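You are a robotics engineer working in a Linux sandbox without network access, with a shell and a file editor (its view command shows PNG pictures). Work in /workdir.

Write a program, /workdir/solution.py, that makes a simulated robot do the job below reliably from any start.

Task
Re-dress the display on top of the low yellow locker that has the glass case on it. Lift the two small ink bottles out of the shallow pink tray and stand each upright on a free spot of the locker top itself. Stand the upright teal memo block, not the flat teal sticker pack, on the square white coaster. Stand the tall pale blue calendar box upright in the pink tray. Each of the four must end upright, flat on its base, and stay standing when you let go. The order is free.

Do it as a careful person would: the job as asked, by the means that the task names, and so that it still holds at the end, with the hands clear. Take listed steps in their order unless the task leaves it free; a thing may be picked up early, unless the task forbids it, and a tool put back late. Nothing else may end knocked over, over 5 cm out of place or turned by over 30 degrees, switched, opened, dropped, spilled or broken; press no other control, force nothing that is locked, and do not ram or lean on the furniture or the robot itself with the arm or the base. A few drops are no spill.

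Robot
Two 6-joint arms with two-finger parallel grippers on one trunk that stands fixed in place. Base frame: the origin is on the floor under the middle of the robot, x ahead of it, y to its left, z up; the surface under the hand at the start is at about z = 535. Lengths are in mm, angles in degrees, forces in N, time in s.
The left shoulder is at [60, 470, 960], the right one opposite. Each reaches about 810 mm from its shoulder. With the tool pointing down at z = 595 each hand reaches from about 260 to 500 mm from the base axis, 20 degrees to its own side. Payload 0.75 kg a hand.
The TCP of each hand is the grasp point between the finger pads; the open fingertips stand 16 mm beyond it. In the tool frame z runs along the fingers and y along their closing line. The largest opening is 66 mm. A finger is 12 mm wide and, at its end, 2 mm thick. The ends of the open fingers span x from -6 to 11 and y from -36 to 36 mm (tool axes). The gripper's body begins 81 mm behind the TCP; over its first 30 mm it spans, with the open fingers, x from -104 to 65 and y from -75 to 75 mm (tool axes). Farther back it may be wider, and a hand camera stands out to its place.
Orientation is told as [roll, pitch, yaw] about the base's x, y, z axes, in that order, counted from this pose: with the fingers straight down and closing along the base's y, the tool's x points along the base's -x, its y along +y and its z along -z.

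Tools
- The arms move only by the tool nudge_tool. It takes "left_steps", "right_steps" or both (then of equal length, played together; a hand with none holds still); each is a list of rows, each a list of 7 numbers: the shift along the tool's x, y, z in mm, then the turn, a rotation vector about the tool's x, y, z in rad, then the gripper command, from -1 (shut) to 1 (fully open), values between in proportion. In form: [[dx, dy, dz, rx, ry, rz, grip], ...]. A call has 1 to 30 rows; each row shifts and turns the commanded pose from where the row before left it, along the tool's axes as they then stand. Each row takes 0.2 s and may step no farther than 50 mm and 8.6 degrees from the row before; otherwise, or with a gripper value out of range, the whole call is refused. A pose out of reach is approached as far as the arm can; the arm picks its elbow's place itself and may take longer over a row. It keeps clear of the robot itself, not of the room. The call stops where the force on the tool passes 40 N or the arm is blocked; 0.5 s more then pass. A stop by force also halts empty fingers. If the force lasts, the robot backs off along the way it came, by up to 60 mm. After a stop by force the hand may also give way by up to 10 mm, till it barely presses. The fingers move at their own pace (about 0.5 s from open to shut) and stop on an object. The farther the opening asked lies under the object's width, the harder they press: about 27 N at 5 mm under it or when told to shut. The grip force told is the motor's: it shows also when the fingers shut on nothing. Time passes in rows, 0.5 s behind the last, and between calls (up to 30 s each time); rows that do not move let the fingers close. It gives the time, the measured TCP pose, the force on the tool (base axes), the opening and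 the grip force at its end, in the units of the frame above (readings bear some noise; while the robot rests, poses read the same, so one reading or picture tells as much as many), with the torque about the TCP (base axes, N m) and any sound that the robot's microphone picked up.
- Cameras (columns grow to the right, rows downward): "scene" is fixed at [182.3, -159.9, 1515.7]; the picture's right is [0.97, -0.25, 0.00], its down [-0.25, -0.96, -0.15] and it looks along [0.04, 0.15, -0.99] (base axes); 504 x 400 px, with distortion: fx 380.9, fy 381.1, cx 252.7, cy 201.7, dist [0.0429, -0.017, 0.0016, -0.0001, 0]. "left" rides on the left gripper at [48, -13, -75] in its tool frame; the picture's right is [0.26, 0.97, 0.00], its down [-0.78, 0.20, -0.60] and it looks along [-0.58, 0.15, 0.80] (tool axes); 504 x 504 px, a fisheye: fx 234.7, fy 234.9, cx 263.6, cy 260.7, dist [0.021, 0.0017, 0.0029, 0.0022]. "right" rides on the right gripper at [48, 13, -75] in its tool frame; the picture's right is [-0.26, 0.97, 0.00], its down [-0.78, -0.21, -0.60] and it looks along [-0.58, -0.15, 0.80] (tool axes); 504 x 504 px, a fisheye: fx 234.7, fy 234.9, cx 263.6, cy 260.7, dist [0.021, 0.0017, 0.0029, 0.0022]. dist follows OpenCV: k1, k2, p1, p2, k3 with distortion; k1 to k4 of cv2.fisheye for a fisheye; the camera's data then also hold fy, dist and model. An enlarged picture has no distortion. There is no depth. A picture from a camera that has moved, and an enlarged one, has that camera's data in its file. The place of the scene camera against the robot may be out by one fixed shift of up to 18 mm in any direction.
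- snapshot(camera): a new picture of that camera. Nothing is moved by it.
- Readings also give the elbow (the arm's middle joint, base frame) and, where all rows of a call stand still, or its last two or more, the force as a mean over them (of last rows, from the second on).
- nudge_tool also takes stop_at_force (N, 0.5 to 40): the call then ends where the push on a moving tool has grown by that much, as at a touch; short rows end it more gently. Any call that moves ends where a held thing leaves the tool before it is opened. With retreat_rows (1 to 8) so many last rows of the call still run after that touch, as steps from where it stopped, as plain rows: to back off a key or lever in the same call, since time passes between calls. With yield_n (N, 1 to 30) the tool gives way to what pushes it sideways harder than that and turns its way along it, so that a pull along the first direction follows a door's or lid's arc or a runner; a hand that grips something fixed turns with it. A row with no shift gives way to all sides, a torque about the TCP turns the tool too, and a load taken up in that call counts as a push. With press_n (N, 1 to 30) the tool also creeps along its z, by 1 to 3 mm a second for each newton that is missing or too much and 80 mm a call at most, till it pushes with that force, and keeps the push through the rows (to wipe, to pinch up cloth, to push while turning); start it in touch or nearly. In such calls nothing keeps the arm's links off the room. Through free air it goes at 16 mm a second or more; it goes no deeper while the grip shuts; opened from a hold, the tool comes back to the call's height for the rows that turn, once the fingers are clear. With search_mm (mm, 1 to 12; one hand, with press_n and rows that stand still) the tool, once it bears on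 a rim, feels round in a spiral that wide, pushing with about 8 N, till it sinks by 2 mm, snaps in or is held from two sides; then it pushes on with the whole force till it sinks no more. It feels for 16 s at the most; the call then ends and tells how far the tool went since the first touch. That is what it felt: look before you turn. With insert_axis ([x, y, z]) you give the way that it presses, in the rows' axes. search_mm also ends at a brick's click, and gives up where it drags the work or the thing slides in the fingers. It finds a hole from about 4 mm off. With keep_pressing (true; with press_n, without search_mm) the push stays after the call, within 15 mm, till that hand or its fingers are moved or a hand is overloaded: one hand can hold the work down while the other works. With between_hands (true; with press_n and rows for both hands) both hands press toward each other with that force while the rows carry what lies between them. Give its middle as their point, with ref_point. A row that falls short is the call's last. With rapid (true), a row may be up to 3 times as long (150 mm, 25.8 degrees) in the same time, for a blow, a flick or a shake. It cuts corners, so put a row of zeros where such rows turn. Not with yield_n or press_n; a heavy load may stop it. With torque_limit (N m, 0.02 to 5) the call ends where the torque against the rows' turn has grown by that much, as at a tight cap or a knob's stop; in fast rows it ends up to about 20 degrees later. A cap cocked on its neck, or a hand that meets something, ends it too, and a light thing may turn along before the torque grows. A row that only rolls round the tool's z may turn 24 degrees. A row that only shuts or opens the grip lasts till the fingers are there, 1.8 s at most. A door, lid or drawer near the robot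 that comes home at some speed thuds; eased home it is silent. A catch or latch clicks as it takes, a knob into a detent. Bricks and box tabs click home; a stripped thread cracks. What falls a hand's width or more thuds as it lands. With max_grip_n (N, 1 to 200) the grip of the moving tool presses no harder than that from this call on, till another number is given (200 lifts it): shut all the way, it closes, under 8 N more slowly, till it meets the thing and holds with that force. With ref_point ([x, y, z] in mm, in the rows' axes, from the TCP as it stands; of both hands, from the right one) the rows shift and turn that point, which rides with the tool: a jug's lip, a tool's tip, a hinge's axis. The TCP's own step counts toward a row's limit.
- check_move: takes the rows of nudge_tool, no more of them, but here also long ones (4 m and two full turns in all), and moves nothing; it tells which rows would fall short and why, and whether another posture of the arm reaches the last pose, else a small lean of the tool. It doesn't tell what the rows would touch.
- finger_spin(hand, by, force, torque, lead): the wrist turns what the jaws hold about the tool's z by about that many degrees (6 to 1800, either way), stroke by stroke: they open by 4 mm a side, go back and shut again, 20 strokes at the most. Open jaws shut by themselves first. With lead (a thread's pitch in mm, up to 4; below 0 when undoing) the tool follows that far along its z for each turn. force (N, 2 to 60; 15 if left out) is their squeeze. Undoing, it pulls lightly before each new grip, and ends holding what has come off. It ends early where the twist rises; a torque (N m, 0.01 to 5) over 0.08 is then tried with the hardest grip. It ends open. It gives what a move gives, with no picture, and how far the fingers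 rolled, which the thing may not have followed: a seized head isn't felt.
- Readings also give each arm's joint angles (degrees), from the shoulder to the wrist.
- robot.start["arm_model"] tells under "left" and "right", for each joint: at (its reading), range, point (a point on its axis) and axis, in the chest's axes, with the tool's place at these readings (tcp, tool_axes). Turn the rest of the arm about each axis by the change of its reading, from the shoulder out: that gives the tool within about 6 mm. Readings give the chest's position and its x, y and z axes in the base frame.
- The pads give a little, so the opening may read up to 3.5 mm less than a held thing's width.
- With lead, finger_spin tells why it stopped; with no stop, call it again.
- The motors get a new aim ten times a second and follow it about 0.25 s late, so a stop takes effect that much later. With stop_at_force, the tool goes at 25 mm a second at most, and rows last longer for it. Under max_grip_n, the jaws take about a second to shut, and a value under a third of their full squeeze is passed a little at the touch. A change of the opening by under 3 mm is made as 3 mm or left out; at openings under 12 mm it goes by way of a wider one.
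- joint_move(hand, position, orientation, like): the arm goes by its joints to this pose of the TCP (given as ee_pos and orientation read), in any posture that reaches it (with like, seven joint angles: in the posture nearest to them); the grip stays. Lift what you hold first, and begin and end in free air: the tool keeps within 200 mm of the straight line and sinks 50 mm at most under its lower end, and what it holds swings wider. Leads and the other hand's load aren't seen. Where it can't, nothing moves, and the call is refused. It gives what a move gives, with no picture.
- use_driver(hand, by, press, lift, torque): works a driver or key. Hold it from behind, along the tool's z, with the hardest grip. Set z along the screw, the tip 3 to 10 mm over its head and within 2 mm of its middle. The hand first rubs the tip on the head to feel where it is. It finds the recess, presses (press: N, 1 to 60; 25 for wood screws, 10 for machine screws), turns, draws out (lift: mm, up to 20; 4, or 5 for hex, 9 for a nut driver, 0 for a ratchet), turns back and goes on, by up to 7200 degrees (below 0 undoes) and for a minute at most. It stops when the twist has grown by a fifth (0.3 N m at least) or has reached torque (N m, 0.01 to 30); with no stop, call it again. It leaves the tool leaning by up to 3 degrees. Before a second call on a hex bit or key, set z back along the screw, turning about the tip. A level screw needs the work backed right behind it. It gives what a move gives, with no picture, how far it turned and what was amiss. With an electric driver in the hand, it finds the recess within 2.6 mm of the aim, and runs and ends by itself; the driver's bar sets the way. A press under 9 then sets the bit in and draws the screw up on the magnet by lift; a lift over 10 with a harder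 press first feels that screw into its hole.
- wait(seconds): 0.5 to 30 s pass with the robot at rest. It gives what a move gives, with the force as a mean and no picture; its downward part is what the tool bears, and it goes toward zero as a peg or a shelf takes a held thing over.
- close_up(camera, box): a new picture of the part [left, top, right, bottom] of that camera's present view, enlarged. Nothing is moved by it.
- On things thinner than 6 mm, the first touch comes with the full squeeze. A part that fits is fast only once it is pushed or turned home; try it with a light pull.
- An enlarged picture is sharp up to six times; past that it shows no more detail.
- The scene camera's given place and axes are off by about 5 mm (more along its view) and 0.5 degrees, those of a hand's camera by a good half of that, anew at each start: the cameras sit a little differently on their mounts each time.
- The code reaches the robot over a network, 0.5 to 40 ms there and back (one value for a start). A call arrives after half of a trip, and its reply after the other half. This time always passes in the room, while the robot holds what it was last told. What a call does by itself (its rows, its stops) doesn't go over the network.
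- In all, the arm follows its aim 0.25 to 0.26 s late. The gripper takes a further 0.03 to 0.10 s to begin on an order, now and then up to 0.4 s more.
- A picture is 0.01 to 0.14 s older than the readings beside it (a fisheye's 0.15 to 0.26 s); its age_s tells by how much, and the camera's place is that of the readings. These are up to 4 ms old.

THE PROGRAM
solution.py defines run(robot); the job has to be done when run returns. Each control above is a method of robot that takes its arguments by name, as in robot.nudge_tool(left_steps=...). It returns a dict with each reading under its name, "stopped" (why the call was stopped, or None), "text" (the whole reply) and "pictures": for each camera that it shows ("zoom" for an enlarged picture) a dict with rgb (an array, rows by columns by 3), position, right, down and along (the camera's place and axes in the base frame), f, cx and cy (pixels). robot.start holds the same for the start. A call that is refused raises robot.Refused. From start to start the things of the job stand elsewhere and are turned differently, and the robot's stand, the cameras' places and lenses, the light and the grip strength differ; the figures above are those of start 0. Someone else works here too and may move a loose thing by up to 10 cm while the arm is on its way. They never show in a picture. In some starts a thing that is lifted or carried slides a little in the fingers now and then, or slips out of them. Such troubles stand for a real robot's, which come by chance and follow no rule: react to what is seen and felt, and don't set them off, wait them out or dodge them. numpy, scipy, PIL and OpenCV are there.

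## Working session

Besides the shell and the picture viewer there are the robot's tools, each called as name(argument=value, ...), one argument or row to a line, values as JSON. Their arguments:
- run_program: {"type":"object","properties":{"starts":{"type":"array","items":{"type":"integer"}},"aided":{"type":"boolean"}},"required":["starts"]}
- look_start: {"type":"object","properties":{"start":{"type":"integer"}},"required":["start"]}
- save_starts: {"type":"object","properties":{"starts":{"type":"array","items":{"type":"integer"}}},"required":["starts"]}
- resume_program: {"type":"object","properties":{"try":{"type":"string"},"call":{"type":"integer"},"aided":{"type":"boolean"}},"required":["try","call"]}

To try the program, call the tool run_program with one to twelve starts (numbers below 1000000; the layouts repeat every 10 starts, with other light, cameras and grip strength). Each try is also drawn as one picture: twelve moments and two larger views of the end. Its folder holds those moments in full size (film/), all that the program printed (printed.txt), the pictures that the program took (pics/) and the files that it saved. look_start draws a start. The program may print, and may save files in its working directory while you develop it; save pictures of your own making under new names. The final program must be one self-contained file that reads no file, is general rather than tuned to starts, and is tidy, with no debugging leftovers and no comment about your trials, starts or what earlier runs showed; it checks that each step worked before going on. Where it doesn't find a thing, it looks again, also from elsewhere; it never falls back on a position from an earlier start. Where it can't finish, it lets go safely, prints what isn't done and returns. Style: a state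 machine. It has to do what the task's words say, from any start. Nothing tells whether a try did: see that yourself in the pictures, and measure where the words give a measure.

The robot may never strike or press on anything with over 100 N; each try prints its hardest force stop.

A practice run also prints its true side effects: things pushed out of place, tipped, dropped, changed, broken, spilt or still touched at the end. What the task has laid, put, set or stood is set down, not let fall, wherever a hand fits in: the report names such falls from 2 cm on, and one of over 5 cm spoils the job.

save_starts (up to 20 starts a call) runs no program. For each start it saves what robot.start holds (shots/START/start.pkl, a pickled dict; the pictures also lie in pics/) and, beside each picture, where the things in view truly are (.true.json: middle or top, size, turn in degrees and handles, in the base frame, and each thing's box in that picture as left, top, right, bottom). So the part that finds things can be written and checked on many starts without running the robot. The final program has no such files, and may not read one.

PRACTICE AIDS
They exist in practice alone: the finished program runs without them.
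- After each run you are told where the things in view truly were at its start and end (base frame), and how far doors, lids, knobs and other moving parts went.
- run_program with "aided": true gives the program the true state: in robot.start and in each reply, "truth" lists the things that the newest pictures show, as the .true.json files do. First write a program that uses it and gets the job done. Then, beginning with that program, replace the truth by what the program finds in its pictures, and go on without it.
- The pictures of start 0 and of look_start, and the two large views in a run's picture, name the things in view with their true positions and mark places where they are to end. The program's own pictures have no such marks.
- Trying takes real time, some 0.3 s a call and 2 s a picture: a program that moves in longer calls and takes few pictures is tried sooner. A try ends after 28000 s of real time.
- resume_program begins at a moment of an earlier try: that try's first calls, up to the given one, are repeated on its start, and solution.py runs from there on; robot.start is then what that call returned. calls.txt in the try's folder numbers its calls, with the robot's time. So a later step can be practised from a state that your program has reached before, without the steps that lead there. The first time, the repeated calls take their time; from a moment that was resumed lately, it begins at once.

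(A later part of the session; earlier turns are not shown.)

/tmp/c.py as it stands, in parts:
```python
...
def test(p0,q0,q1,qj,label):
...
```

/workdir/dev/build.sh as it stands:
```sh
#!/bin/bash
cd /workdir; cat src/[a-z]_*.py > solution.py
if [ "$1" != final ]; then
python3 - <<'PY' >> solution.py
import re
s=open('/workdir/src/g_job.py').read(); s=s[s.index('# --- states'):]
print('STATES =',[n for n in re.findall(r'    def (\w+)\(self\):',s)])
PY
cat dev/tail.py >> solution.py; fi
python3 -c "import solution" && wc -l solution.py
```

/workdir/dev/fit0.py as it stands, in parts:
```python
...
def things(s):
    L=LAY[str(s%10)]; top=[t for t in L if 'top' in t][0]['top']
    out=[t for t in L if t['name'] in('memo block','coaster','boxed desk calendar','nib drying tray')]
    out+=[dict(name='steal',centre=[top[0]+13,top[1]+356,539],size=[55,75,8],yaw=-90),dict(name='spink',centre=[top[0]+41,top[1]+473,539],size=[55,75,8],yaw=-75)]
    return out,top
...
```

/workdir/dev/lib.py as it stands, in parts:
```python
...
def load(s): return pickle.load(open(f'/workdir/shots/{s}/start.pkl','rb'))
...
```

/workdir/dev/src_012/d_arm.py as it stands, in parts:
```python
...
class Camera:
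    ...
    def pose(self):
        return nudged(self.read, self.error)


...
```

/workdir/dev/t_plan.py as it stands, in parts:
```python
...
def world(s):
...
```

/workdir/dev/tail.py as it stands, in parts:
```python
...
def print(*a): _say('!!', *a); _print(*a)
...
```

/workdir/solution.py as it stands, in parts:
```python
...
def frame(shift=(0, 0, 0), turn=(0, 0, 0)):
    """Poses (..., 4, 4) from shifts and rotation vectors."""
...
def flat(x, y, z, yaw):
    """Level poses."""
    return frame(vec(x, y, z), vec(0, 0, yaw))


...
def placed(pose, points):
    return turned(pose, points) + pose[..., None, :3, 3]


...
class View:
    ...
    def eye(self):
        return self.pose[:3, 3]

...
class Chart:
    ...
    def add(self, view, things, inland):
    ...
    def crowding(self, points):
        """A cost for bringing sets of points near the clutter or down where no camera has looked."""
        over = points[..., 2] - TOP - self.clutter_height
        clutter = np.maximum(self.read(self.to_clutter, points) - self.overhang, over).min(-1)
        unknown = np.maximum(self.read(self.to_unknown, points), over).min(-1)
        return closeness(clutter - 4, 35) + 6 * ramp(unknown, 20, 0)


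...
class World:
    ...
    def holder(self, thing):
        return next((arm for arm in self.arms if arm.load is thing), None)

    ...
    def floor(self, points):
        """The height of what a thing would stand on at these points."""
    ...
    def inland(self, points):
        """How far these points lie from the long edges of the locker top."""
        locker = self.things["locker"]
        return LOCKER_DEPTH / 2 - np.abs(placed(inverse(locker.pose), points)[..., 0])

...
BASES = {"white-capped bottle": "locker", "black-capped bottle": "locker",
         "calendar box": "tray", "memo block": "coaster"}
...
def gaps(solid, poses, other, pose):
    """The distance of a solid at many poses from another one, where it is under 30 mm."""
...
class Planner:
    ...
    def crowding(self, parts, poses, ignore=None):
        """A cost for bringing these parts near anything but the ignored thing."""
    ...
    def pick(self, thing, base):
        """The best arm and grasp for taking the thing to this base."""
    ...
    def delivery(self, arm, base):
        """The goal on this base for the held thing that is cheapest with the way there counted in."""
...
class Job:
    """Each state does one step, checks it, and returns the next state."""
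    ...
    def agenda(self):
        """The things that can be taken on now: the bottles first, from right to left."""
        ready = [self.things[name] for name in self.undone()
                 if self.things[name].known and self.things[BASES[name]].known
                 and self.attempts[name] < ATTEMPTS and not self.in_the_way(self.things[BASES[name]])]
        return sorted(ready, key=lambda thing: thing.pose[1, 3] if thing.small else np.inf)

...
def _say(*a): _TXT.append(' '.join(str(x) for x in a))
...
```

run_program(
  starts=[70,71,72,73,74,75,76,77,78,79],
  aided=true,
)

```text
start 70: the program ran to its end; ended at 259 s after 148 calls; force stops 0; side effects: none; picture: runs/020_start70/film.png
truly, at the start (base frame, mm): ink bottle middle [375.0, -190.0, 567.0], turned -166.0 degrees; near locker top top [370.0, -190.0, 535.0], turned -90.0 degrees; ink bottle middle [357.0, -122.0, 567.0], turned -166.0 degrees; memo block middle [470.0, 173.0, 585.0], turned 67.0 degrees; coaster middle [270.0, 66.0, 537.0], turned -160.0 degrees; boxed desk calendar middle [297.0, -354.0, 590.0], turned 4.0 degrees; nib drying tray middle [366.0, -156.0, 542.0], turned -76.0 degrees; candy pouch middle [605.0, -262.0, 750.0], turned -91.0 degrees; wooden bookmark middle [470.0, 35.0, 640.0], turned -90.0 degrees; wooden bookmark middle [473.0, 35.0, 640.0], turned -90.0 degrees; wooden bookmark middle [476.0, 35.0, 640.0], turned -90.0 degrees; enamel pin box middle [360.0, -490.0, 554.0], turned -91.0 degrees; enamel pin box middle [440.0, -490.0, 574.0], turned -88.0 degrees; candy pouch middle [604.0, -134.0, 750.0], turned -89.0 degrees; display glass middle [460.0, 35.0, 600.0], turned 0.0 degrees; wooden bookmark middle [519.0,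 -74.0, 633.0], turned -90.0 degrees
truly, at the end (base frame, mm): ink bottle middle [451.0, -334.0, 563.0], turned 165.0 degrees; near locker top top [370.0, -190.0, 535.0], turned -90.0 degrees; ink bottle middle [468.0, -270.0, 563.0], turned 163.0 degrees; memo block middle [271.0, 63.0, 589.0], turned 20.0 degrees; coaster middle [270.0, 66.0, 537.0], turned -160.0 degrees; boxed desk calendar middle [368.0, -153.0, 594.0], turned 105.0 degrees; nib drying tray middle [366.0, -156.0, 542.0], turned -76.0 degrees; guest book middle [340.0, 450.0, 559.0], turned -86.0 degrees; enamel pin box middle [360.0, -490.0, 554.0], turned -91.0 degrees; guest book middle [340.0, 450.0, 543.0], turned -90.0 degrees; glass display case lid middle [409.0, -630.0, 633.0], turned to -0.0 degrees (shut 0.0, open 100.0); enamel pin box middle [440.0, -490.0, 574.0], turned -88.0 degrees; enamel pin box middle [390.0, -580.0, 571.0], turned -85.0 degrees; prompt card deck middle [530.0, 425.0, 589.0], turned -90.0 degrees; prompt card deck middle [530.0, 515.0, 589.0], turned -90.0 degrees; glass display case middle [410.0, -630.0, 582.0], turned -90.0 degrees
truly, parts that move: glass display case lid turns from 0 (shut) to 100 (open) degrees: -0 at the start, -0 to -0 on the way, -0 at the end; near locker second door turns from 0 (shut) to 105 (open) degrees: 0 at the start, 0 to 0 on the way, 0 at the end; near locker third door turns from 0 (shut) to 105 (open) degrees: 0 at the start, 0 to 0 on the way, 0 at the end

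start 71: the program ran to its end; ended at 338 s after 195 calls; force stops 0; side effects: none; picture: runs/020_start71/film.png
truly, at the start (base frame, mm): ink bottle middle [381.0, -101.0, 567.0], turned -131.0 degrees; near locker top top [420.0, -140.0, 535.0], turned -90.0 degrees; ink bottle middle [329.0, -55.0, 567.0], turned -131.0 degrees; memo block middle [538.0, 235.0, 585.0], turned 161.0 degrees; coaster middle [315.0, 111.0, 537.0], turned 70.0 degrees; boxed desk calendar middle [477.0, -250.0, 590.0], turned 158.0 degrees; nib drying tray middle [355.0, -78.0, 542.0], turned -41.0 degrees; candy pouch middle [655.0, -212.0, 750.0], turned -91.0 degrees; wooden bookmark middle [520.0, 85.0, 640.0], turned -90.0 degrees; wooden bookmark middle [523.0, 85.0, 640.0], turned -90.0 degrees; wooden bookmark middle [526.0, 85.0, 640.0], turned -90.0 degrees; candy pouch middle [654.0, -84.0, 750.0], turned -89.0 degrees; display glass middle [510.0, 85.0, 600.0], turned 0.0 degrees; wooden bookmark middle [569.0, -24.0, 633.0], turned -90.0 degrees; wooden bookmark middle [571.0, -24.0, 632.0], turned -90.0 degrees; wooden bookmark middle [574.0, -24.0, 633.0], turned -90.0 degrees
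truly, at the end (base frame, mm): ink bottle middle [346.0, -302.0, 563.0], turned 79.0 degrees; near locker top top [420.0, -140.0, 535.0], turned -90.0 degrees; ink bottle middle [326.0, -225.0, 563.0], turned 112.0 degrees; memo block middle [316.0, 109.0, 589.0], turned -155.0 degrees; coaster middle [316.0, 109.0, 537.0], turned 70.0 degrees; boxed desk calendar middle [354.0, -78.0, 594.0], turned 139.0 degrees; nib drying tray middle [354.0, -79.0, 542.0], turned -41.0 degrees; guest book middle [390.0, 500.0, 559.0], turned -86.0 degrees; glass display case lid middle [459.0, -580.0, 633.0], turned to -0.0 degrees (shut 0.0, open 100.0); enamel pin box middle [410.0, -440.0, 554.0], turned -91.0 degrees; guest book middle [390.0, 500.0, 543.0], turned -90.0 degrees; enamel pin box middle [440.0, -530.0, 571.0], turned -85.0 degrees; enamel pin box middle [490.0, -440.0, 574.0], turned -88.0 degrees; glass display case middle [460.0, -580.0, 582.0], turned -90.0 degrees; sticker pack middle [461.0, 333.0, 539.0], turned -75.0 degrees; enamel pin box middle [420.0, -630.0, 546.0], turned -96.0 degrees
truly, parts that move: glass display case lid turns from 0 (shut) to 100 (open) degrees: -0 at the start, -0 to -0 on the way, -0 at the end; near locker second door turns from 0 (shut) to 105 (open) degrees: 0 at the start, 0 to 0 on the way, 0 at the end; near locker third door turns from 0 (shut) to 105 (open) degrees: 0 at the start, 0 to 0 on the way, 0 at the end
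carry: the white-capped bottle does not sit in the fingers as it did
lift: the calendar box does not sit in the fingers as it did

start 72: the program ran to its end; ended at 399 s after 243 calls; force stops 0; side effects: none; picture: runs/020_start72/film.png
truly, at the start (base frame, mm): ink bottle middle [312.0, -107.0, 567.0], turned 162.0 degrees; near locker top top [420.0, -140.0, 535.0], turned -90.0 degrees; ink bottle middle [334.0, -41.0, 567.0], turned 162.0 degrees; memo block middle [564.0, 337.0, 585.0], turned 5.0 degrees; coaster middle [351.0, 83.0, 537.0], turned -100.0 degrees; boxed desk calendar middle [365.0, -242.0, 590.0], turned 119.0 degrees; nib drying tray middle [323.0, -74.0, 542.0], turned -108.0 degrees; wooden bookmark middle [520.0, 85.0, 640.0], turned -90.0 degrees; wooden bookmark middle [523.0, 85.0, 640.0], turned -90.0 degrees; wooden bookmark middle [526.0, 85.0, 640.0], turned -90.0 degrees; candy pouch middle [655.0, -212.0, 750.0], turned -91.0 degrees; display glass middle [510.0, 85.0, 600.0], turned 0.0 degrees; candy pouch middle [654.0, -84.0, 750.0], turned -89.0 degrees; wooden bookmark middle [569.0, -24.0, 633.0], turned -90.0 degrees; wooden bookmark middle [571.0, -24.0, 632.0], turned -90.0 degrees; wooden bookmark middle [574.0, -24.0, 633.0], turned -90.0 degrees
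truly, at the end (base frame, mm): ink bottle middle [498.0, -215.0, 563.0], turned -168.0 degrees; near locker top top [420.0, -140.0, 535.0], turned -90.0 degrees; ink bottle middle [433.0, -135.0, 563.0], turned 102.0 degrees; memo block middle [351.0, 82.0, 589.0], turned -10.0 degrees; coaster middle [351.0, 83.0, 537.0], turned -100.0 degrees; boxed desk calendar middle [325.0, -67.0, 594.0], turned -107.0 degrees; nib drying tray middle [322.0, -71.0, 542.0], turned -107.0 degrees; glass display case lid middle [459.0, -580.0, 633.0], turned to -0.0 degrees (shut 0.0, open 100.0); guest book middle [390.0, 500.0, 559.0], turned -86.0 degrees; enamel pin box middle [410.0, -440.0, 554.0], turned -91.0 degrees; guest book middle [390.0, 500.0, 543.0], turned -90.0 degrees; enamel pin box middle [440.0, -530.0, 571.0], turned -85.0 degrees; enamel pin box middle [490.0, -440.0, 574.0], turned -88.0 degrees; glass display case middle [460.0, -580.0, 582.0], turned -90.0 degrees; sticker pack middle [460.0, 332.0, 539.0], turned -75.0 degrees; enamel pin box middle [420.0, -630.0, 546.0], turned -96.0 degrees
truly, parts that move: glass display case lid turns from 0 (shut) to 100 (open) degrees: -0 at the start, -0 to -0 on the way, -0 at the end; near locker second door turns from 0 (shut) to 105 (open) degrees: 0 at the start, 0 to 0 on the way, 0 at the end; near locker third door turns from 0 (shut) to 105 (open) degrees: 0 at the start, 0 to 0 on the way, 0 at the end
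carry: the calendar box does not sit in the fingers as it did
lift: the calendar box does not sit in the fingers as it did
carry: the memo block does not sit in the fingers as it did

start 73: the program ran to its end; ended at 287 s after 171 calls; force stops 0; side effects: none; picture: runs/020_start73/film.png
truly, at the start (base frame, mm): ink bottle middle [293.0, -82.0, 567.0], turned 95.0 degrees; near locker top top [420.0, -140.0, 535.0], turned -90.0 degrees; ink bottle middle [363.0, -76.0, 567.0], turned 95.0 degrees; memo block middle [556.0, 268.0, 585.0], turned -60.0 degrees; coaster middle [398.0, 67.0, 537.0], turned -93.0 degrees; boxed desk calendar middle [421.0, -223.0, 590.0], turned -171.0 degrees; nib drying tray middle [328.0, -79.0, 542.0], turned -175.0 degrees; wooden bookmark middle [520.0, 85.0, 640.0], turned -90.0 degrees; wooden bookmark middle [523.0, 85.0, 640.0], turned -90.0 degrees; wooden bookmark middle [526.0, 85.0, 640.0], turned -90.0 degrees; candy pouch middle [655.0, -212.0, 750.0], turned -91.0 degrees; display glass middle [510.0, 85.0, 600.0], turned 0.0 degrees; candy pouch middle [654.0, -84.0, 750.0], turned -89.0 degrees; wooden bookmark middle [569.0, -24.0, 633.0], turned -90.0 degrees; wooden bookmark middle [571.0, -24.0, 632.0], turned -90.0 degrees; wooden bookmark middle [574.0, -24.0, 633.0], turned -90.0 degrees
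truly, at the end (base frame, mm): ink bottle middle [318.0, -316.0, 563.0], turned 4.0 degrees; near locker top top [420.0, -140.0, 535.0], turned -90.0 degrees; ink bottle middle [435.0, -331.0, 563.0], turned 5.0 degrees; memo block middle [399.0, 67.0, 589.0], turned -92.0 degrees; coaster middle [398.0, 67.0, 537.0], turned -93.0 degrees; boxed desk calendar middle [328.0, -78.0, 594.0], turned -176.0 degrees; nib drying tray middle [328.0, -79.0, 542.0], turned -175.0 degrees; glass display case lid middle [459.0, -580.0, 633.0], turned to -0.0 degrees (shut 0.0, open 100.0); guest book middle [390.0, 500.0, 559.0], turned -86.0 degrees; enamel pin box middle [410.0, -440.0, 554.0], turned -91.0 degrees; guest book middle [390.0, 500.0, 543.0], turned -90.0 degrees; enamel pin box middle [440.0, -530.0, 571.0], turned -85.0 degrees; enamel pin box middle [490.0, -440.0, 574.0], turned -88.0 degrees; glass display case middle [460.0, -580.0, 582.0], turned -90.0 degrees; sticker pack middle [461.0, 333.0, 539.0], turned -75.0 degrees; enamel pin box middle [420.0, -630.0, 546.0], turned -96.0 degrees
truly, parts that move: glass display case lid turns from 0 (shut) to 100 (open) degrees: -0 at the start, -0 to -0 on the way, -0 at the end; near locker second door turns from 0 (shut) to 105 (open) degrees: 0 at the start, 0 to 0 on the way, 0 at the end; near locker third door turns from 0 (shut) to 105 (open) degrees: 0 at the start, 0 to 0 on the way, 0 at the end; near locker third latch turns from 90 (shut) to 0 (open) degrees: 0 at the start, 0 to 0 on the way, 0 at the end

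start 74: the program ran to its end; ended at 362 s after 195 calls; force stops 0; side effects: none; picture: runs/020_start74/film.png
truly, at the start (base frame, mm): ink bottle middle [374.0, -128.0, 567.0], turned 149.0 degrees; near locker top top [420.0, -140.0, 535.0], turned -90.0 degrees; ink bottle middle [410.0, -68.0, 567.0], turned 149.0 degrees; memo block middle [548.0, 188.0, 585.0], turned -57.0 degrees; coaster middle [391.0, 111.0, 537.0], turned -64.0 degrees; boxed desk calendar middle [534.0, -263.0, 590.0], turned 141.0 degrees; nib drying tray middle [392.0, -98.0, 542.0], turned -121.0 degrees; wooden bookmark middle [520.0, 85.0, 640.0], turned -90.0 degrees; wooden bookmark middle [523.0, 85.0, 640.0], turned -90.0 degrees; wooden bookmark middle [526.0, 85.0, 640.0], turned -90.0 degrees; display glass middle [510.0, 85.0, 600.0], turned 0.0 degrees; candy pouch middle [655.0, -212.0, 750.0], turned -91.0 degrees; potted plant middle [723.0, 242.0, 767.0], turned 85.0 degrees; sticker pack middle [433.0, 216.0, 539.0], turned -90.0 degrees; wooden bookmark middle [569.0, -24.0, 633.0], turned -90.0 degrees; wooden bookmark middle [571.0, -24.0, 632.0], turned -90.0 degrees
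truly, at the end (base frame, mm): ink bottle middle [361.0, -244.0, 563.0], turned -92.0 degrees; near locker top top [420.0, -140.0, 535.0], turned -90.0 degrees; ink bottle middle [406.0, -328.0, 563.0], turned -1.0 degrees; memo block middle [393.0, 109.0, 589.0], turned -109.0 degrees; coaster middle [391.0, 110.0, 537.0], turned -64.0 degrees; boxed desk calendar middle [395.0, -98.0, 594.0], turned 59.0 degrees; nib drying tray middle [392.0, -98.0, 542.0], turned -121.0 degrees; glass display case lid middle [459.0, -580.0, 633.0], turned to -0.0 degrees (shut 0.0, open 100.0); guest book middle [390.0, 500.0, 559.0], turned -86.0 degrees; enamel pin box middle [410.0, -440.0, 554.0], turned -91.0 degrees; enamel pin box middle [440.0, -530.0, 571.0], turned -85.0 degrees; guest book middle [390.0, 500.0, 543.0], turned -90.0 degrees; enamel pin box middle [490.0, -440.0, 574.0], turned -88.0 degrees; glass display case middle [460.0, -580.0, 582.0], turned -90.0 degrees; sticker pack middle [461.0, 333.0, 539.0], turned -75.0 degrees; enamel pin box middle [420.0, -630.0, 546.0], turned -96.0 degrees
truly, parts that move: glass display case lid turns from 0 (shut) to 100 (open) degrees: -0 at the start, -0 to -0 on the way, -0 at the end; near locker second door turns from 0 (shut) to 105 (open) degrees: 0 at the start, 0 to 0 on the way, 0 at the end; near locker third door turns from 0 (shut) to 105 (open) degrees: 0 at the start, 0 to 0 on the way, 0 at the end

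start 75: the program ran to its end; ended at 334 s after 179 calls; force stops 0; side effects: none; picture: runs/020_start75/film.png
truly, at the start (base frame, mm): ink bottle middle [309.0, -98.0, 567.0], turned 89.0 degrees; near locker top top [370.0, -140.0, 535.0], turned -90.0 degrees; ink bottle middle [379.0, -98.0, 567.0], turned 89.0 degrees; memo block middle [513.0, 221.0, 585.0], turned -40.0 degrees; coaster middle [282.0, 71.0, 537.0], turned -142.0 degrees; boxed desk calendar middle [360.0, -225.0, 590.0], turned 147.0 degrees; nib drying tray middle [344.0, -98.0, 542.0], turned 179.0 degrees; wooden bookmark middle [470.0, 85.0, 640.0], turned -90.0 degrees; wooden bookmark middle [473.0, 85.0, 640.0], turned -90.0 degrees; wooden bookmark middle [476.0, 85.0, 640.0], turned -90.0 degrees; candy pouch middle [605.0, -212.0, 750.0], turned -91.0 degrees; potted plant middle [673.0, 242.0, 767.0], turned 85.0 degrees; display glass middle [460.0, 85.0, 600.0], turned 0.0 degrees; candy pouch middle [604.0, -84.0, 750.0], turned -89.0 degrees; candy pouch middle [671.0, -217.0, 750.0], turned -91.0 degrees; wooden bookmark middle [519.0, -24.0, 633.0], turned -90.0 degrees
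truly, at the end (base frame, mm): ink bottle middle [492.0, -213.0, 563.0], turned 149.0 degrees; near locker top top [370.0, -140.0, 535.0], turned -90.0 degrees; ink bottle middle [477.0, -311.0, 563.0], turned 29.0 degrees; memo block middle [283.0, 71.0, 589.0], turned -51.0 degrees; coaster middle [282.0, 70.0, 537.0], turned -142.0 degrees; boxed desk calendar middle [345.0, -95.0, 594.0], turned 179.0 degrees; nib drying tray middle [344.0, -98.0, 542.0], turned 179.0 degrees; glass display case lid middle [409.0, -580.0, 633.0], turned to -0.0 degrees (shut 0.0, open 100.0); guest book middle [340.0, 500.0, 559.0], turned -86.0 degrees; enamel pin box middle [360.0, -440.0, 554.0], turned -91.0 degrees; enamel pin box middle [390.0, -530.0, 571.0], turned -85.0 degrees; enamel pin box middle [440.0, -440.0, 574.0], turned -88.0 degrees; guest book middle [340.0, 500.0, 543.0], turned -90.0 degrees; glass display case middle [410.0, -580.0, 582.0], turned -90.0 degrees; sticker pack middle [411.0, 333.0, 539.0], turned -75.0 degrees; prompt card deck middle [530.0, 475.0, 589.0], turned -90.0 degrees
truly, parts that move: glass display case lid turns from 0 (shut) to 100 (open) degrees: -0 at the start, -0 to -0 on the way, -0 at the end; near locker second door turns from 0 (shut) to 105 (open) degrees: 0 at the start, 0 to 0 on the way, 0 at the end

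start 76: the program ran to its end; ended at 264 s after 154 calls; force stops 0; side effects: none; picture: runs/020_start76/film.png
truly, at the start (base frame, mm): ink bottle middle [297.0, -181.0, 567.0], turned 140.0 degrees; near locker top top [370.0, -190.0, 535.0], turned -90.0 degrees; ink bottle middle [341.0, -127.0, 567.0], turned 140.0 degrees; memo block middle [500.0, 175.0, 585.0], turned 142.0 degrees; coaster middle [262.0, 108.0, 537.0], turned -139.0 degrees; boxed desk calendar middle [383.0, -326.0, 590.0], turned -164.0 degrees; nib drying tray middle [319.0, -154.0, 542.0], turned -130.0 degrees; wooden bookmark middle [470.0, 35.0, 640.0], turned -90.0 degrees; wooden bookmark middle [473.0, 35.0, 640.0], turned -90.0 degrees; wooden bookmark middle [476.0, 35.0, 640.0], turned -90.0 degrees; candy pouch middle [605.0, -262.0, 750.0], turned -91.0 degrees; candy pouch middle [604.0, -134.0, 750.0], turned -89.0 degrees; wooden bookmark middle [519.0, -74.0, 633.0], turned -90.0 degrees; wooden bookmark middle [521.0, -74.0, 632.0], turned -90.0 degrees; display glass middle [460.0, 35.0, 600.0], turned 0.0 degrees; wooden bookmark middle [524.0, -74.0, 633.0], turned -90.0 degrees
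truly, at the end (base frame, mm): ink bottle middle [266.0, -43.0, 563.0], turned 19.0 degrees; near locker top top [370.0, -190.0, 535.0], turned -90.0 degrees; ink bottle middle [478.0, -199.0, 563.0], turned 171.0 degrees; memo block middle [263.0, 107.0, 589.0], turned 41.0 degrees; coaster middle [262.0, 107.0, 537.0], turned -139.0 degrees; boxed desk calendar middle [319.0, -154.0, 594.0], turned -130.0 degrees; nib drying tray middle [319.0, -154.0, 542.0], turned -130.0 degrees; guest book middle [340.0, 450.0, 559.0], turned -86.0 degrees; guest book middle [340.0, 450.0, 543.0], turned -90.0 degrees; enamel pin box middle [360.0, -490.0, 554.0], turned -91.0 degrees; glass display case lid middle [409.0, -630.0, 633.0], turned to -0.0 degrees (shut 0.0, open 100.0); enamel pin box middle [440.0, -490.0, 574.0], turned -88.0 degrees; enamel pin box middle [390.0, -580.0, 571.0], turned -85.0 degrees; prompt card deck middle [530.0, 425.0, 589.0], turned -90.0 degrees; card display tray middle [530.0, 470.0, 600.0], turned -90.0 degrees; sticker pack middle [411.0, 283.0, 539.0], turned -75.0 degrees
truly, parts that move: glass display case lid turns from 0 (shut) to 100 (open) degrees: -0 at the start, -0 to -0 on the way, -0 at the end; near locker second door turns from 0 (shut) to 105 (open) degrees: 0 at the start, 0 to 0 on the way, 0 at the end

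start 77: the program ran to its end; ended at 265 s after 152 calls; force stops 0; side effects: none; picture: runs/020_start77/film.png
truly, at the start (base frame, mm): ink bottle middle [493.0, -204.0, 567.0], turned -107.0 degrees; near locker top top [370.0, -190.0, 535.0], turned -90.0 degrees; ink bottle middle [425.0, -184.0, 567.0], turned -107.0 degrees; memo block middle [505.0, 268.0, 585.0], turned -82.0 degrees; coaster middle [262.0, 7.0, 537.0], turned 61.0 degrees; boxed desk calendar middle [314.0, -291.0, 590.0], turned 110.0 degrees; nib drying tray middle [459.0, -194.0, 542.0], turned -17.0 degrees; candy pouch middle [605.0, -262.0, 750.0], turned -91.0 degrees; wooden bookmark middle [470.0, 35.0, 640.0], turned -90.0 degrees; wooden bookmark middle [473.0, 35.0, 640.0], turned -90.0 degrees; wooden bookmark middle [476.0, 35.0, 640.0], turned -90.0 degrees; candy pouch middle [604.0, -134.0, 750.0], turned -89.0 degrees; display glass middle [460.0, 35.0, 600.0], turned 0.0 degrees; candy pouch middle [671.0, -267.0, 750.0], turned -91.0 degrees; potted plant middle [598.0, -288.0, 1022.0], turned 61.0 degrees; sticker pack middle [383.0, 166.0, 539.0], turned -90.0 degrees
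truly, at the end (base frame, mm): ink bottle middle [461.0, -346.0, 563.0], turned -166.0 degrees; near locker top top [370.0, -190.0, 535.0], turned -90.0 degrees; ink bottle middle [320.0, -123.0, 563.0], turned -106.0 degrees; memo block middle [265.0, 4.0, 589.0], turned -120.0 degrees; coaster middle [264.0, 5.0, 537.0], turned 61.0 degrees; boxed desk calendar middle [460.0, -192.0, 594.0], turned 163.0 degrees; nib drying tray middle [459.0, -194.0, 542.0], turned -17.0 degrees; guest book middle [340.0, 450.0, 559.0], turned -86.0 degrees; guest book middle [340.0, 450.0, 543.0], turned -90.0 degrees; enamel pin box middle [360.0, -490.0, 554.0], turned -91.0 degrees; glass display case lid middle [409.0, -630.0, 633.0], turned to -0.0 degrees (shut 0.0, open 100.0); enamel pin box middle [440.0, -490.0, 574.0], turned -88.0 degrees; enamel pin box middle [390.0, -580.0, 571.0], turned -85.0 degrees; prompt card deck middle [530.0, 425.0, 589.0], turned -90.0 degrees; prompt card deck middle [530.0, 515.0, 589.0], turned -90.0 degrees; card display tray middle [530.0, 470.0, 600.0], turned -90.0 degrees
truly, parts that move: glass display case lid turns from 0 (shut) to 100 (open) degrees: -0 at the start, -0 to -0 on the way, -0 at the end; near locker second door turns from 0 (shut) to 105 (open) degrees: 0 at the start, 0 to 0 on the way, 0 at the end; near locker third door turns from 0 (shut) to 105 (open) degrees: 0 at the start, 0 to 0 on the way, 0 at the end

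start 78: the program ran to its end; ended at 287 s after 157 calls; force stops 0; side effects: none; picture: runs/020_start78/film.png
truly, at the start (base frame, mm): ink bottle middle [324.0, -121.0, 567.0], turned -15.0 degrees; near locker top top [370.0, -190.0, 535.0], turned -90.0 degrees; ink bottle middle [306.0, -189.0, 567.0], turned -15.0 degrees; memo block middle [525.0, 169.0, 585.0], turned -150.0 degrees; coaster middle [276.0, 33.0, 537.0], turned -150.0 degrees; boxed desk calendar middle [474.0, -329.0, 590.0], turned 38.0 degrees; nib drying tray middle [315.0, -155.0, 542.0], turned 75.0 degrees; candy pouch middle [605.0, -262.0, 750.0], turned -91.0 degrees; candy pouch middle [671.0, -267.0, 750.0], turned -91.0 degrees; candy pouch middle [604.0, -134.0, 750.0], turned -89.0 degrees; wooden bookmark middle [470.0, 35.0, 640.0], turned -90.0 degrees; wooden bookmark middle [473.0, 35.0, 640.0], turned -90.0 degrees; wooden bookmark middle [476.0, 35.0, 640.0], turned -90.0 degrees; enamel pin box middle [440.0, -490.0, 574.0], turned -88.0 degrees; candy pouch middle [671.0, -129.0, 750.0], turned -94.0 degrees; wooden bookmark middle [519.0, -74.0, 633.0], turned -90.0 degrees
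truly, at the end (base frame, mm): ink bottle middle [423.0, -231.0, 563.0], turned 15.0 degrees; near locker top top [370.0, -190.0, 535.0], turned -90.0 degrees; ink bottle middle [299.0, -326.0, 563.0], turned -45.0 degrees; memo block middle [275.0, 32.0, 589.0], turned 30.0 degrees; coaster middle [276.0, 33.0, 537.0], turned -150.0 degrees; boxed desk calendar middle [316.0, -152.0, 594.0], turned 75.0 degrees; nib drying tray middle [315.0, -155.0, 542.0], turned 75.0 degrees; guest book middle [340.0, 450.0, 559.0], turned -86.0 degrees; glass display case lid middle [409.0, -630.0, 633.0], turned to -0.0 degrees (shut 0.0, open 100.0); enamel pin box middle [360.0, -490.0, 554.0], turned -91.0 degrees; guest book middle [340.0, 450.0, 543.0], turned -90.0 degrees; enamel pin box middle [440.0, -490.0, 574.0], turned -88.0 degrees; enamel pin box middle [390.0, -580.0, 571.0], turned -85.0 degrees; prompt card deck middle [530.0, 425.0, 589.0], turned -90.0 degrees; glass display case middle [410.0, -630.0, 582.0], turned -90.0 degrees; prompt card deck middle [530.0, 515.0, 589.0], turned -90.0 degrees
truly, parts that move: glass display case lid turns from 0 (shut) to 100 (open) degrees: -0 at the start, -0 to -0 on the way, -0 at the end; near locker third door turns from 0 (shut) to 105 (open) degrees: 0 at the start, 0 to 0 on the way, 0 at the end; near locker second door turns from 0 (shut) to 105 (open) degrees: 0 at the start, 0 to 0 on the way, 0 at the end

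start 79: the program ran to its end; ended at 293 s after 167 calls; force stops 0; side effects: none; picture: runs/020_start79/film.png
truly, at the start (base frame, mm): ink bottle middle [319.0, -79.0, 567.0], turned 110.0 degrees; near locker top top [420.0, -140.0, 535.0], turned -90.0 degrees; ink bottle middle [385.0, -55.0, 567.0], turned 110.0 degrees; memo block middle [552.0, 197.0, 585.0], turned 29.0 degrees; coaster middle [361.0, 82.0, 537.0], turned -10.0 degrees; boxed desk calendar middle [530.0, -156.0, 590.0], turned 84.0 degrees; nib drying tray middle [352.0, -67.0, 542.0], turned -160.0 degrees; wooden bookmark middle [520.0, 85.0, 640.0], turned -90.0 degrees; wooden bookmark middle [523.0, 85.0, 640.0], turned -90.0 degrees; wooden bookmark middle [526.0, 85.0, 640.0], turned -90.0 degrees; display glass middle [510.0, 85.0, 600.0], turned 0.0 degrees; candy pouch middle [655.0, -212.0, 750.0], turned -91.0 degrees; sticker pack middle [433.0, 216.0, 539.0], turned -90.0 degrees; potted plant middle [723.0, 242.0, 767.0], turned 85.0 degrees; wooden bookmark middle [569.0, -24.0, 633.0], turned -90.0 degrees; wooden bookmark middle [571.0, -24.0, 632.0], turned -90.0 degrees
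truly, at the end (base frame, mm): ink bottle middle [347.0, -213.0, 563.0], turned -12.0 degrees; near locker top top [420.0, -140.0, 535.0], turned -90.0 degrees; ink bottle middle [426.0, -247.0, 563.0], turned 52.0 degrees; memo block middle [361.0, 82.0, 589.0], turned 35.0 degrees; coaster middle [361.0, 82.0, 537.0], turned -10.0 degrees; boxed desk calendar middle [352.0, -65.0, 594.0], turned 21.0 degrees; nib drying tray middle [352.0, -67.0, 542.0], turned -160.0 degrees; guest book middle [390.0, 500.0, 559.0], turned -86.0 degrees; glass display case lid middle [459.0, -580.0, 633.0], turned to -0.0 degrees (shut 0.0, open 100.0); guest book middle [390.0, 500.0, 543.0], turned -90.0 degrees; enamel pin box middle [410.0, -440.0, 554.0], turned -91.0 degrees; enamel pin box middle [440.0, -530.0, 571.0], turned -85.0 degrees; enamel pin box middle [490.0, -440.0, 574.0], turned -88.0 degrees; glass display case middle [460.0, -580.0, 582.0], turned -90.0 degrees; sticker pack middle [461.0, 333.0, 539.0], turned -75.0 degrees; prompt card deck middle [580.0, 475.0, 589.0], turned -90.0 degrees
truly, parts that move: glass display case lid turns from 0 (shut) to 100 (open) degrees: -0 at the start, -0 to -0 on the way, -0 at the end; near locker second door turns from 0 (shut) to 105 (open) degrees: 0 at the start, 0 to 0 on the way, 0 at the end; near locker third door turns from 0 (shut) to 105 (open) degrees: 0 at the start, 0 to 0 on the way, 0 at the end
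carry: the memo block does not sit in the fingers as it did
```

```bash
cd /workdir && cat > dev/bumps.py <<'EOF'
"""bumps.py RUNGLOB...: things that moved while no hand held them"""
import pickle,glob,sys,re,numpy as np
np.set_printoptions(precision=0,suppress=True)
for run in sorted(r for g in sys.argv[1:] for r in glob.glob('/workdir/runs/'+g)):
    D=pickle.load(open(run+'/log.pkl','rb')); S={}; st=th=''
    for l in open(run+'/log.txt'):
        if l.startswith('=='): st=l.split()[1]
        if l.startswith('pick'): th=l.split()[1][:3]
        m=re.match(r'#(\d+)',l)
        if m: S[int(m[1])]=(st,th,'hold' in l)
    last={}; out=[]; shut={'left':False,'right':False}; tcp={}; held=set()
    for n,(name,k,r) in enumerate(D['log'],1):
        for h in shut:
            if h+'_steps' in k: shut[h]=k[h+'_steps'][-1][6]<0; tcp[h]=np.array(r[h+'_ee_pos'])
        if name!='snapshot': continue
        for x in r.get('truth',[]):
            if 'centre' not in x or x['name'] not in('ink bottle','memo block','coaster','boxed desk calendar','nib drying tray','display glass','sticker pack','glass display case'): continue
            c=np.array(x['centre'],float); L=last.setdefault(x['name'],[]); multi=x['name'] in('ink bottle','sticker pack','display glass')
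            i=min(range(len(L)),key=lambda i:np.linalg.norm(L[i][0]-c),default=None)
            if i is None or (multi and len(L)<2 and np.linalg.norm(L[i][0]-c)>45): L.append([c,n]); continue
            d=c-L[i][0]; st,th,_=S.get(n,('?','?',0))
            mine={'whi':'ink bottle','bla':'ink bottle','mem':'memo block','cal':'boxed desk calendar'}.get(th)==x['name']
            if np.linalg.norm(d)>2.2 and not(mine and st not in('approach','survey','choose','finish') ): out.append('#%d-%d %s/%s %s %s'%(L[i][1],n,st,th,x['name'].split()[-1],d))
            L[i]=[c,n]
    F=max(np.linalg.norm(r[h+'_ft_force']) for name,k,r in D['log'] if name!='snapshot' for h in shut)
    print(run[-11:],'Fmax %.0f'%F,'; '.join(out))
EOF
python3 dev/bumps.py '019*' '020*' | cut -c1-400
```

```text
019_start60 Fmax 25 
019_start61 Fmax 23 
019_start62 Fmax 23 
019_start63 Fmax 22 
019_start64 Fmax 26 
019_start65 Fmax 25 
019_start66 Fmax 23 
019_start67 Fmax 25 
019_start68 Fmax 23 
019_start69 Fmax 24 
020_start70 Fmax 25 
020_start71 Fmax 27 #188-193 release/mem coaster [ 1. -2.  0.]
020_start72 Fmax 24 #94-96 carry/cal tray [0. 3. 0.]
020_start73 Fmax 24 
020_start74 Fmax 25 
020_start75 Fmax 25 
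020_start76 Fmax 23 
020_start77 Fmax 25 #144-149 release/mem coaster [ 2. -2.  0.]
020_start78 Fmax 26 
020_start79 Fmax 23 
```

```bash
cd /workdir && cat > dev/shift.py <<'EOF'

# ======================= practice harness: beliefs displaced once =======================
_moved = set(); _choose = Job.choose; _carry = Job.carry
def _displace(job, things, test):
    rng = np.random.default_rng(int(abs(job.world.arms[0].robot.start['left_ee_pos'][0]) * 10) + len(_moved))
    old = [t.pose for t in things]; pivot = old[0][:3, 3]
    for _ in range(60):
        a, d = rng.uniform(0, 6.28), rng.uniform(45, 100)
        M = flat(*(pivot + d * np.array([np.cos(a), np.sin(a), 0])), rng.uniform(-.5, .5)) @ frame(-pivot)
        for t, p in zip(things, old):
            t.pose = M @ p
        lead = things[0]
        if lead.small: lead.pose[2, 3] = job.world.floor(lead.pose[None, :3, 3])[0]
        others = [o for o in job.world.known if o not in things and not o.furniture and not job.world.holder(o)]
        clear = all(gaps(lead.solids[0], lead.pose[None], s, o.pose)[0] > (-1 if lead.small else 8) for o in others for s in o.hard)
        if clear and job.world.inland(placed(lead.pose, lead.skin)).min() > 15 and job.planner.crowding([(lead.solids[0], np.eye(4))], lead.pose[None], lead)[0] < 1e5 and test():
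            _say('!! SHIFT', lead.name, (lead.pose - old[0])[:3, 3]); return
    for t, p in zip(things, old): t.pose = p
def choose(self):
    todo = self.agenda()
    if todo and todo[0].name not in _moved:
        thing = todo[0]; first = not _moved; _moved.add(thing.name)
        group = [self.things['tray']] + [t for t in self.world.known if t.small] if first else [thing]
        _displace(self, group, lambda: self.planner.pick(thing, self.things[BASES[thing.name]])[0] < 60)
    return _choose(self)
def carry(self):
    if not self.base.furniture and self.base.name not in _moved:
        _moved.add(self.base.name)
        _displace(self, [self.base], lambda: self.planner.delivery(self.arm, self.base) is not None)
    return _carry(self)
Job.choose, Job.carry = choose, carry
EOF
dev/build.sh && cat dev/shift.py >> solution.py && python3 -c "import solution"
```

```text
1847 solution.py
```

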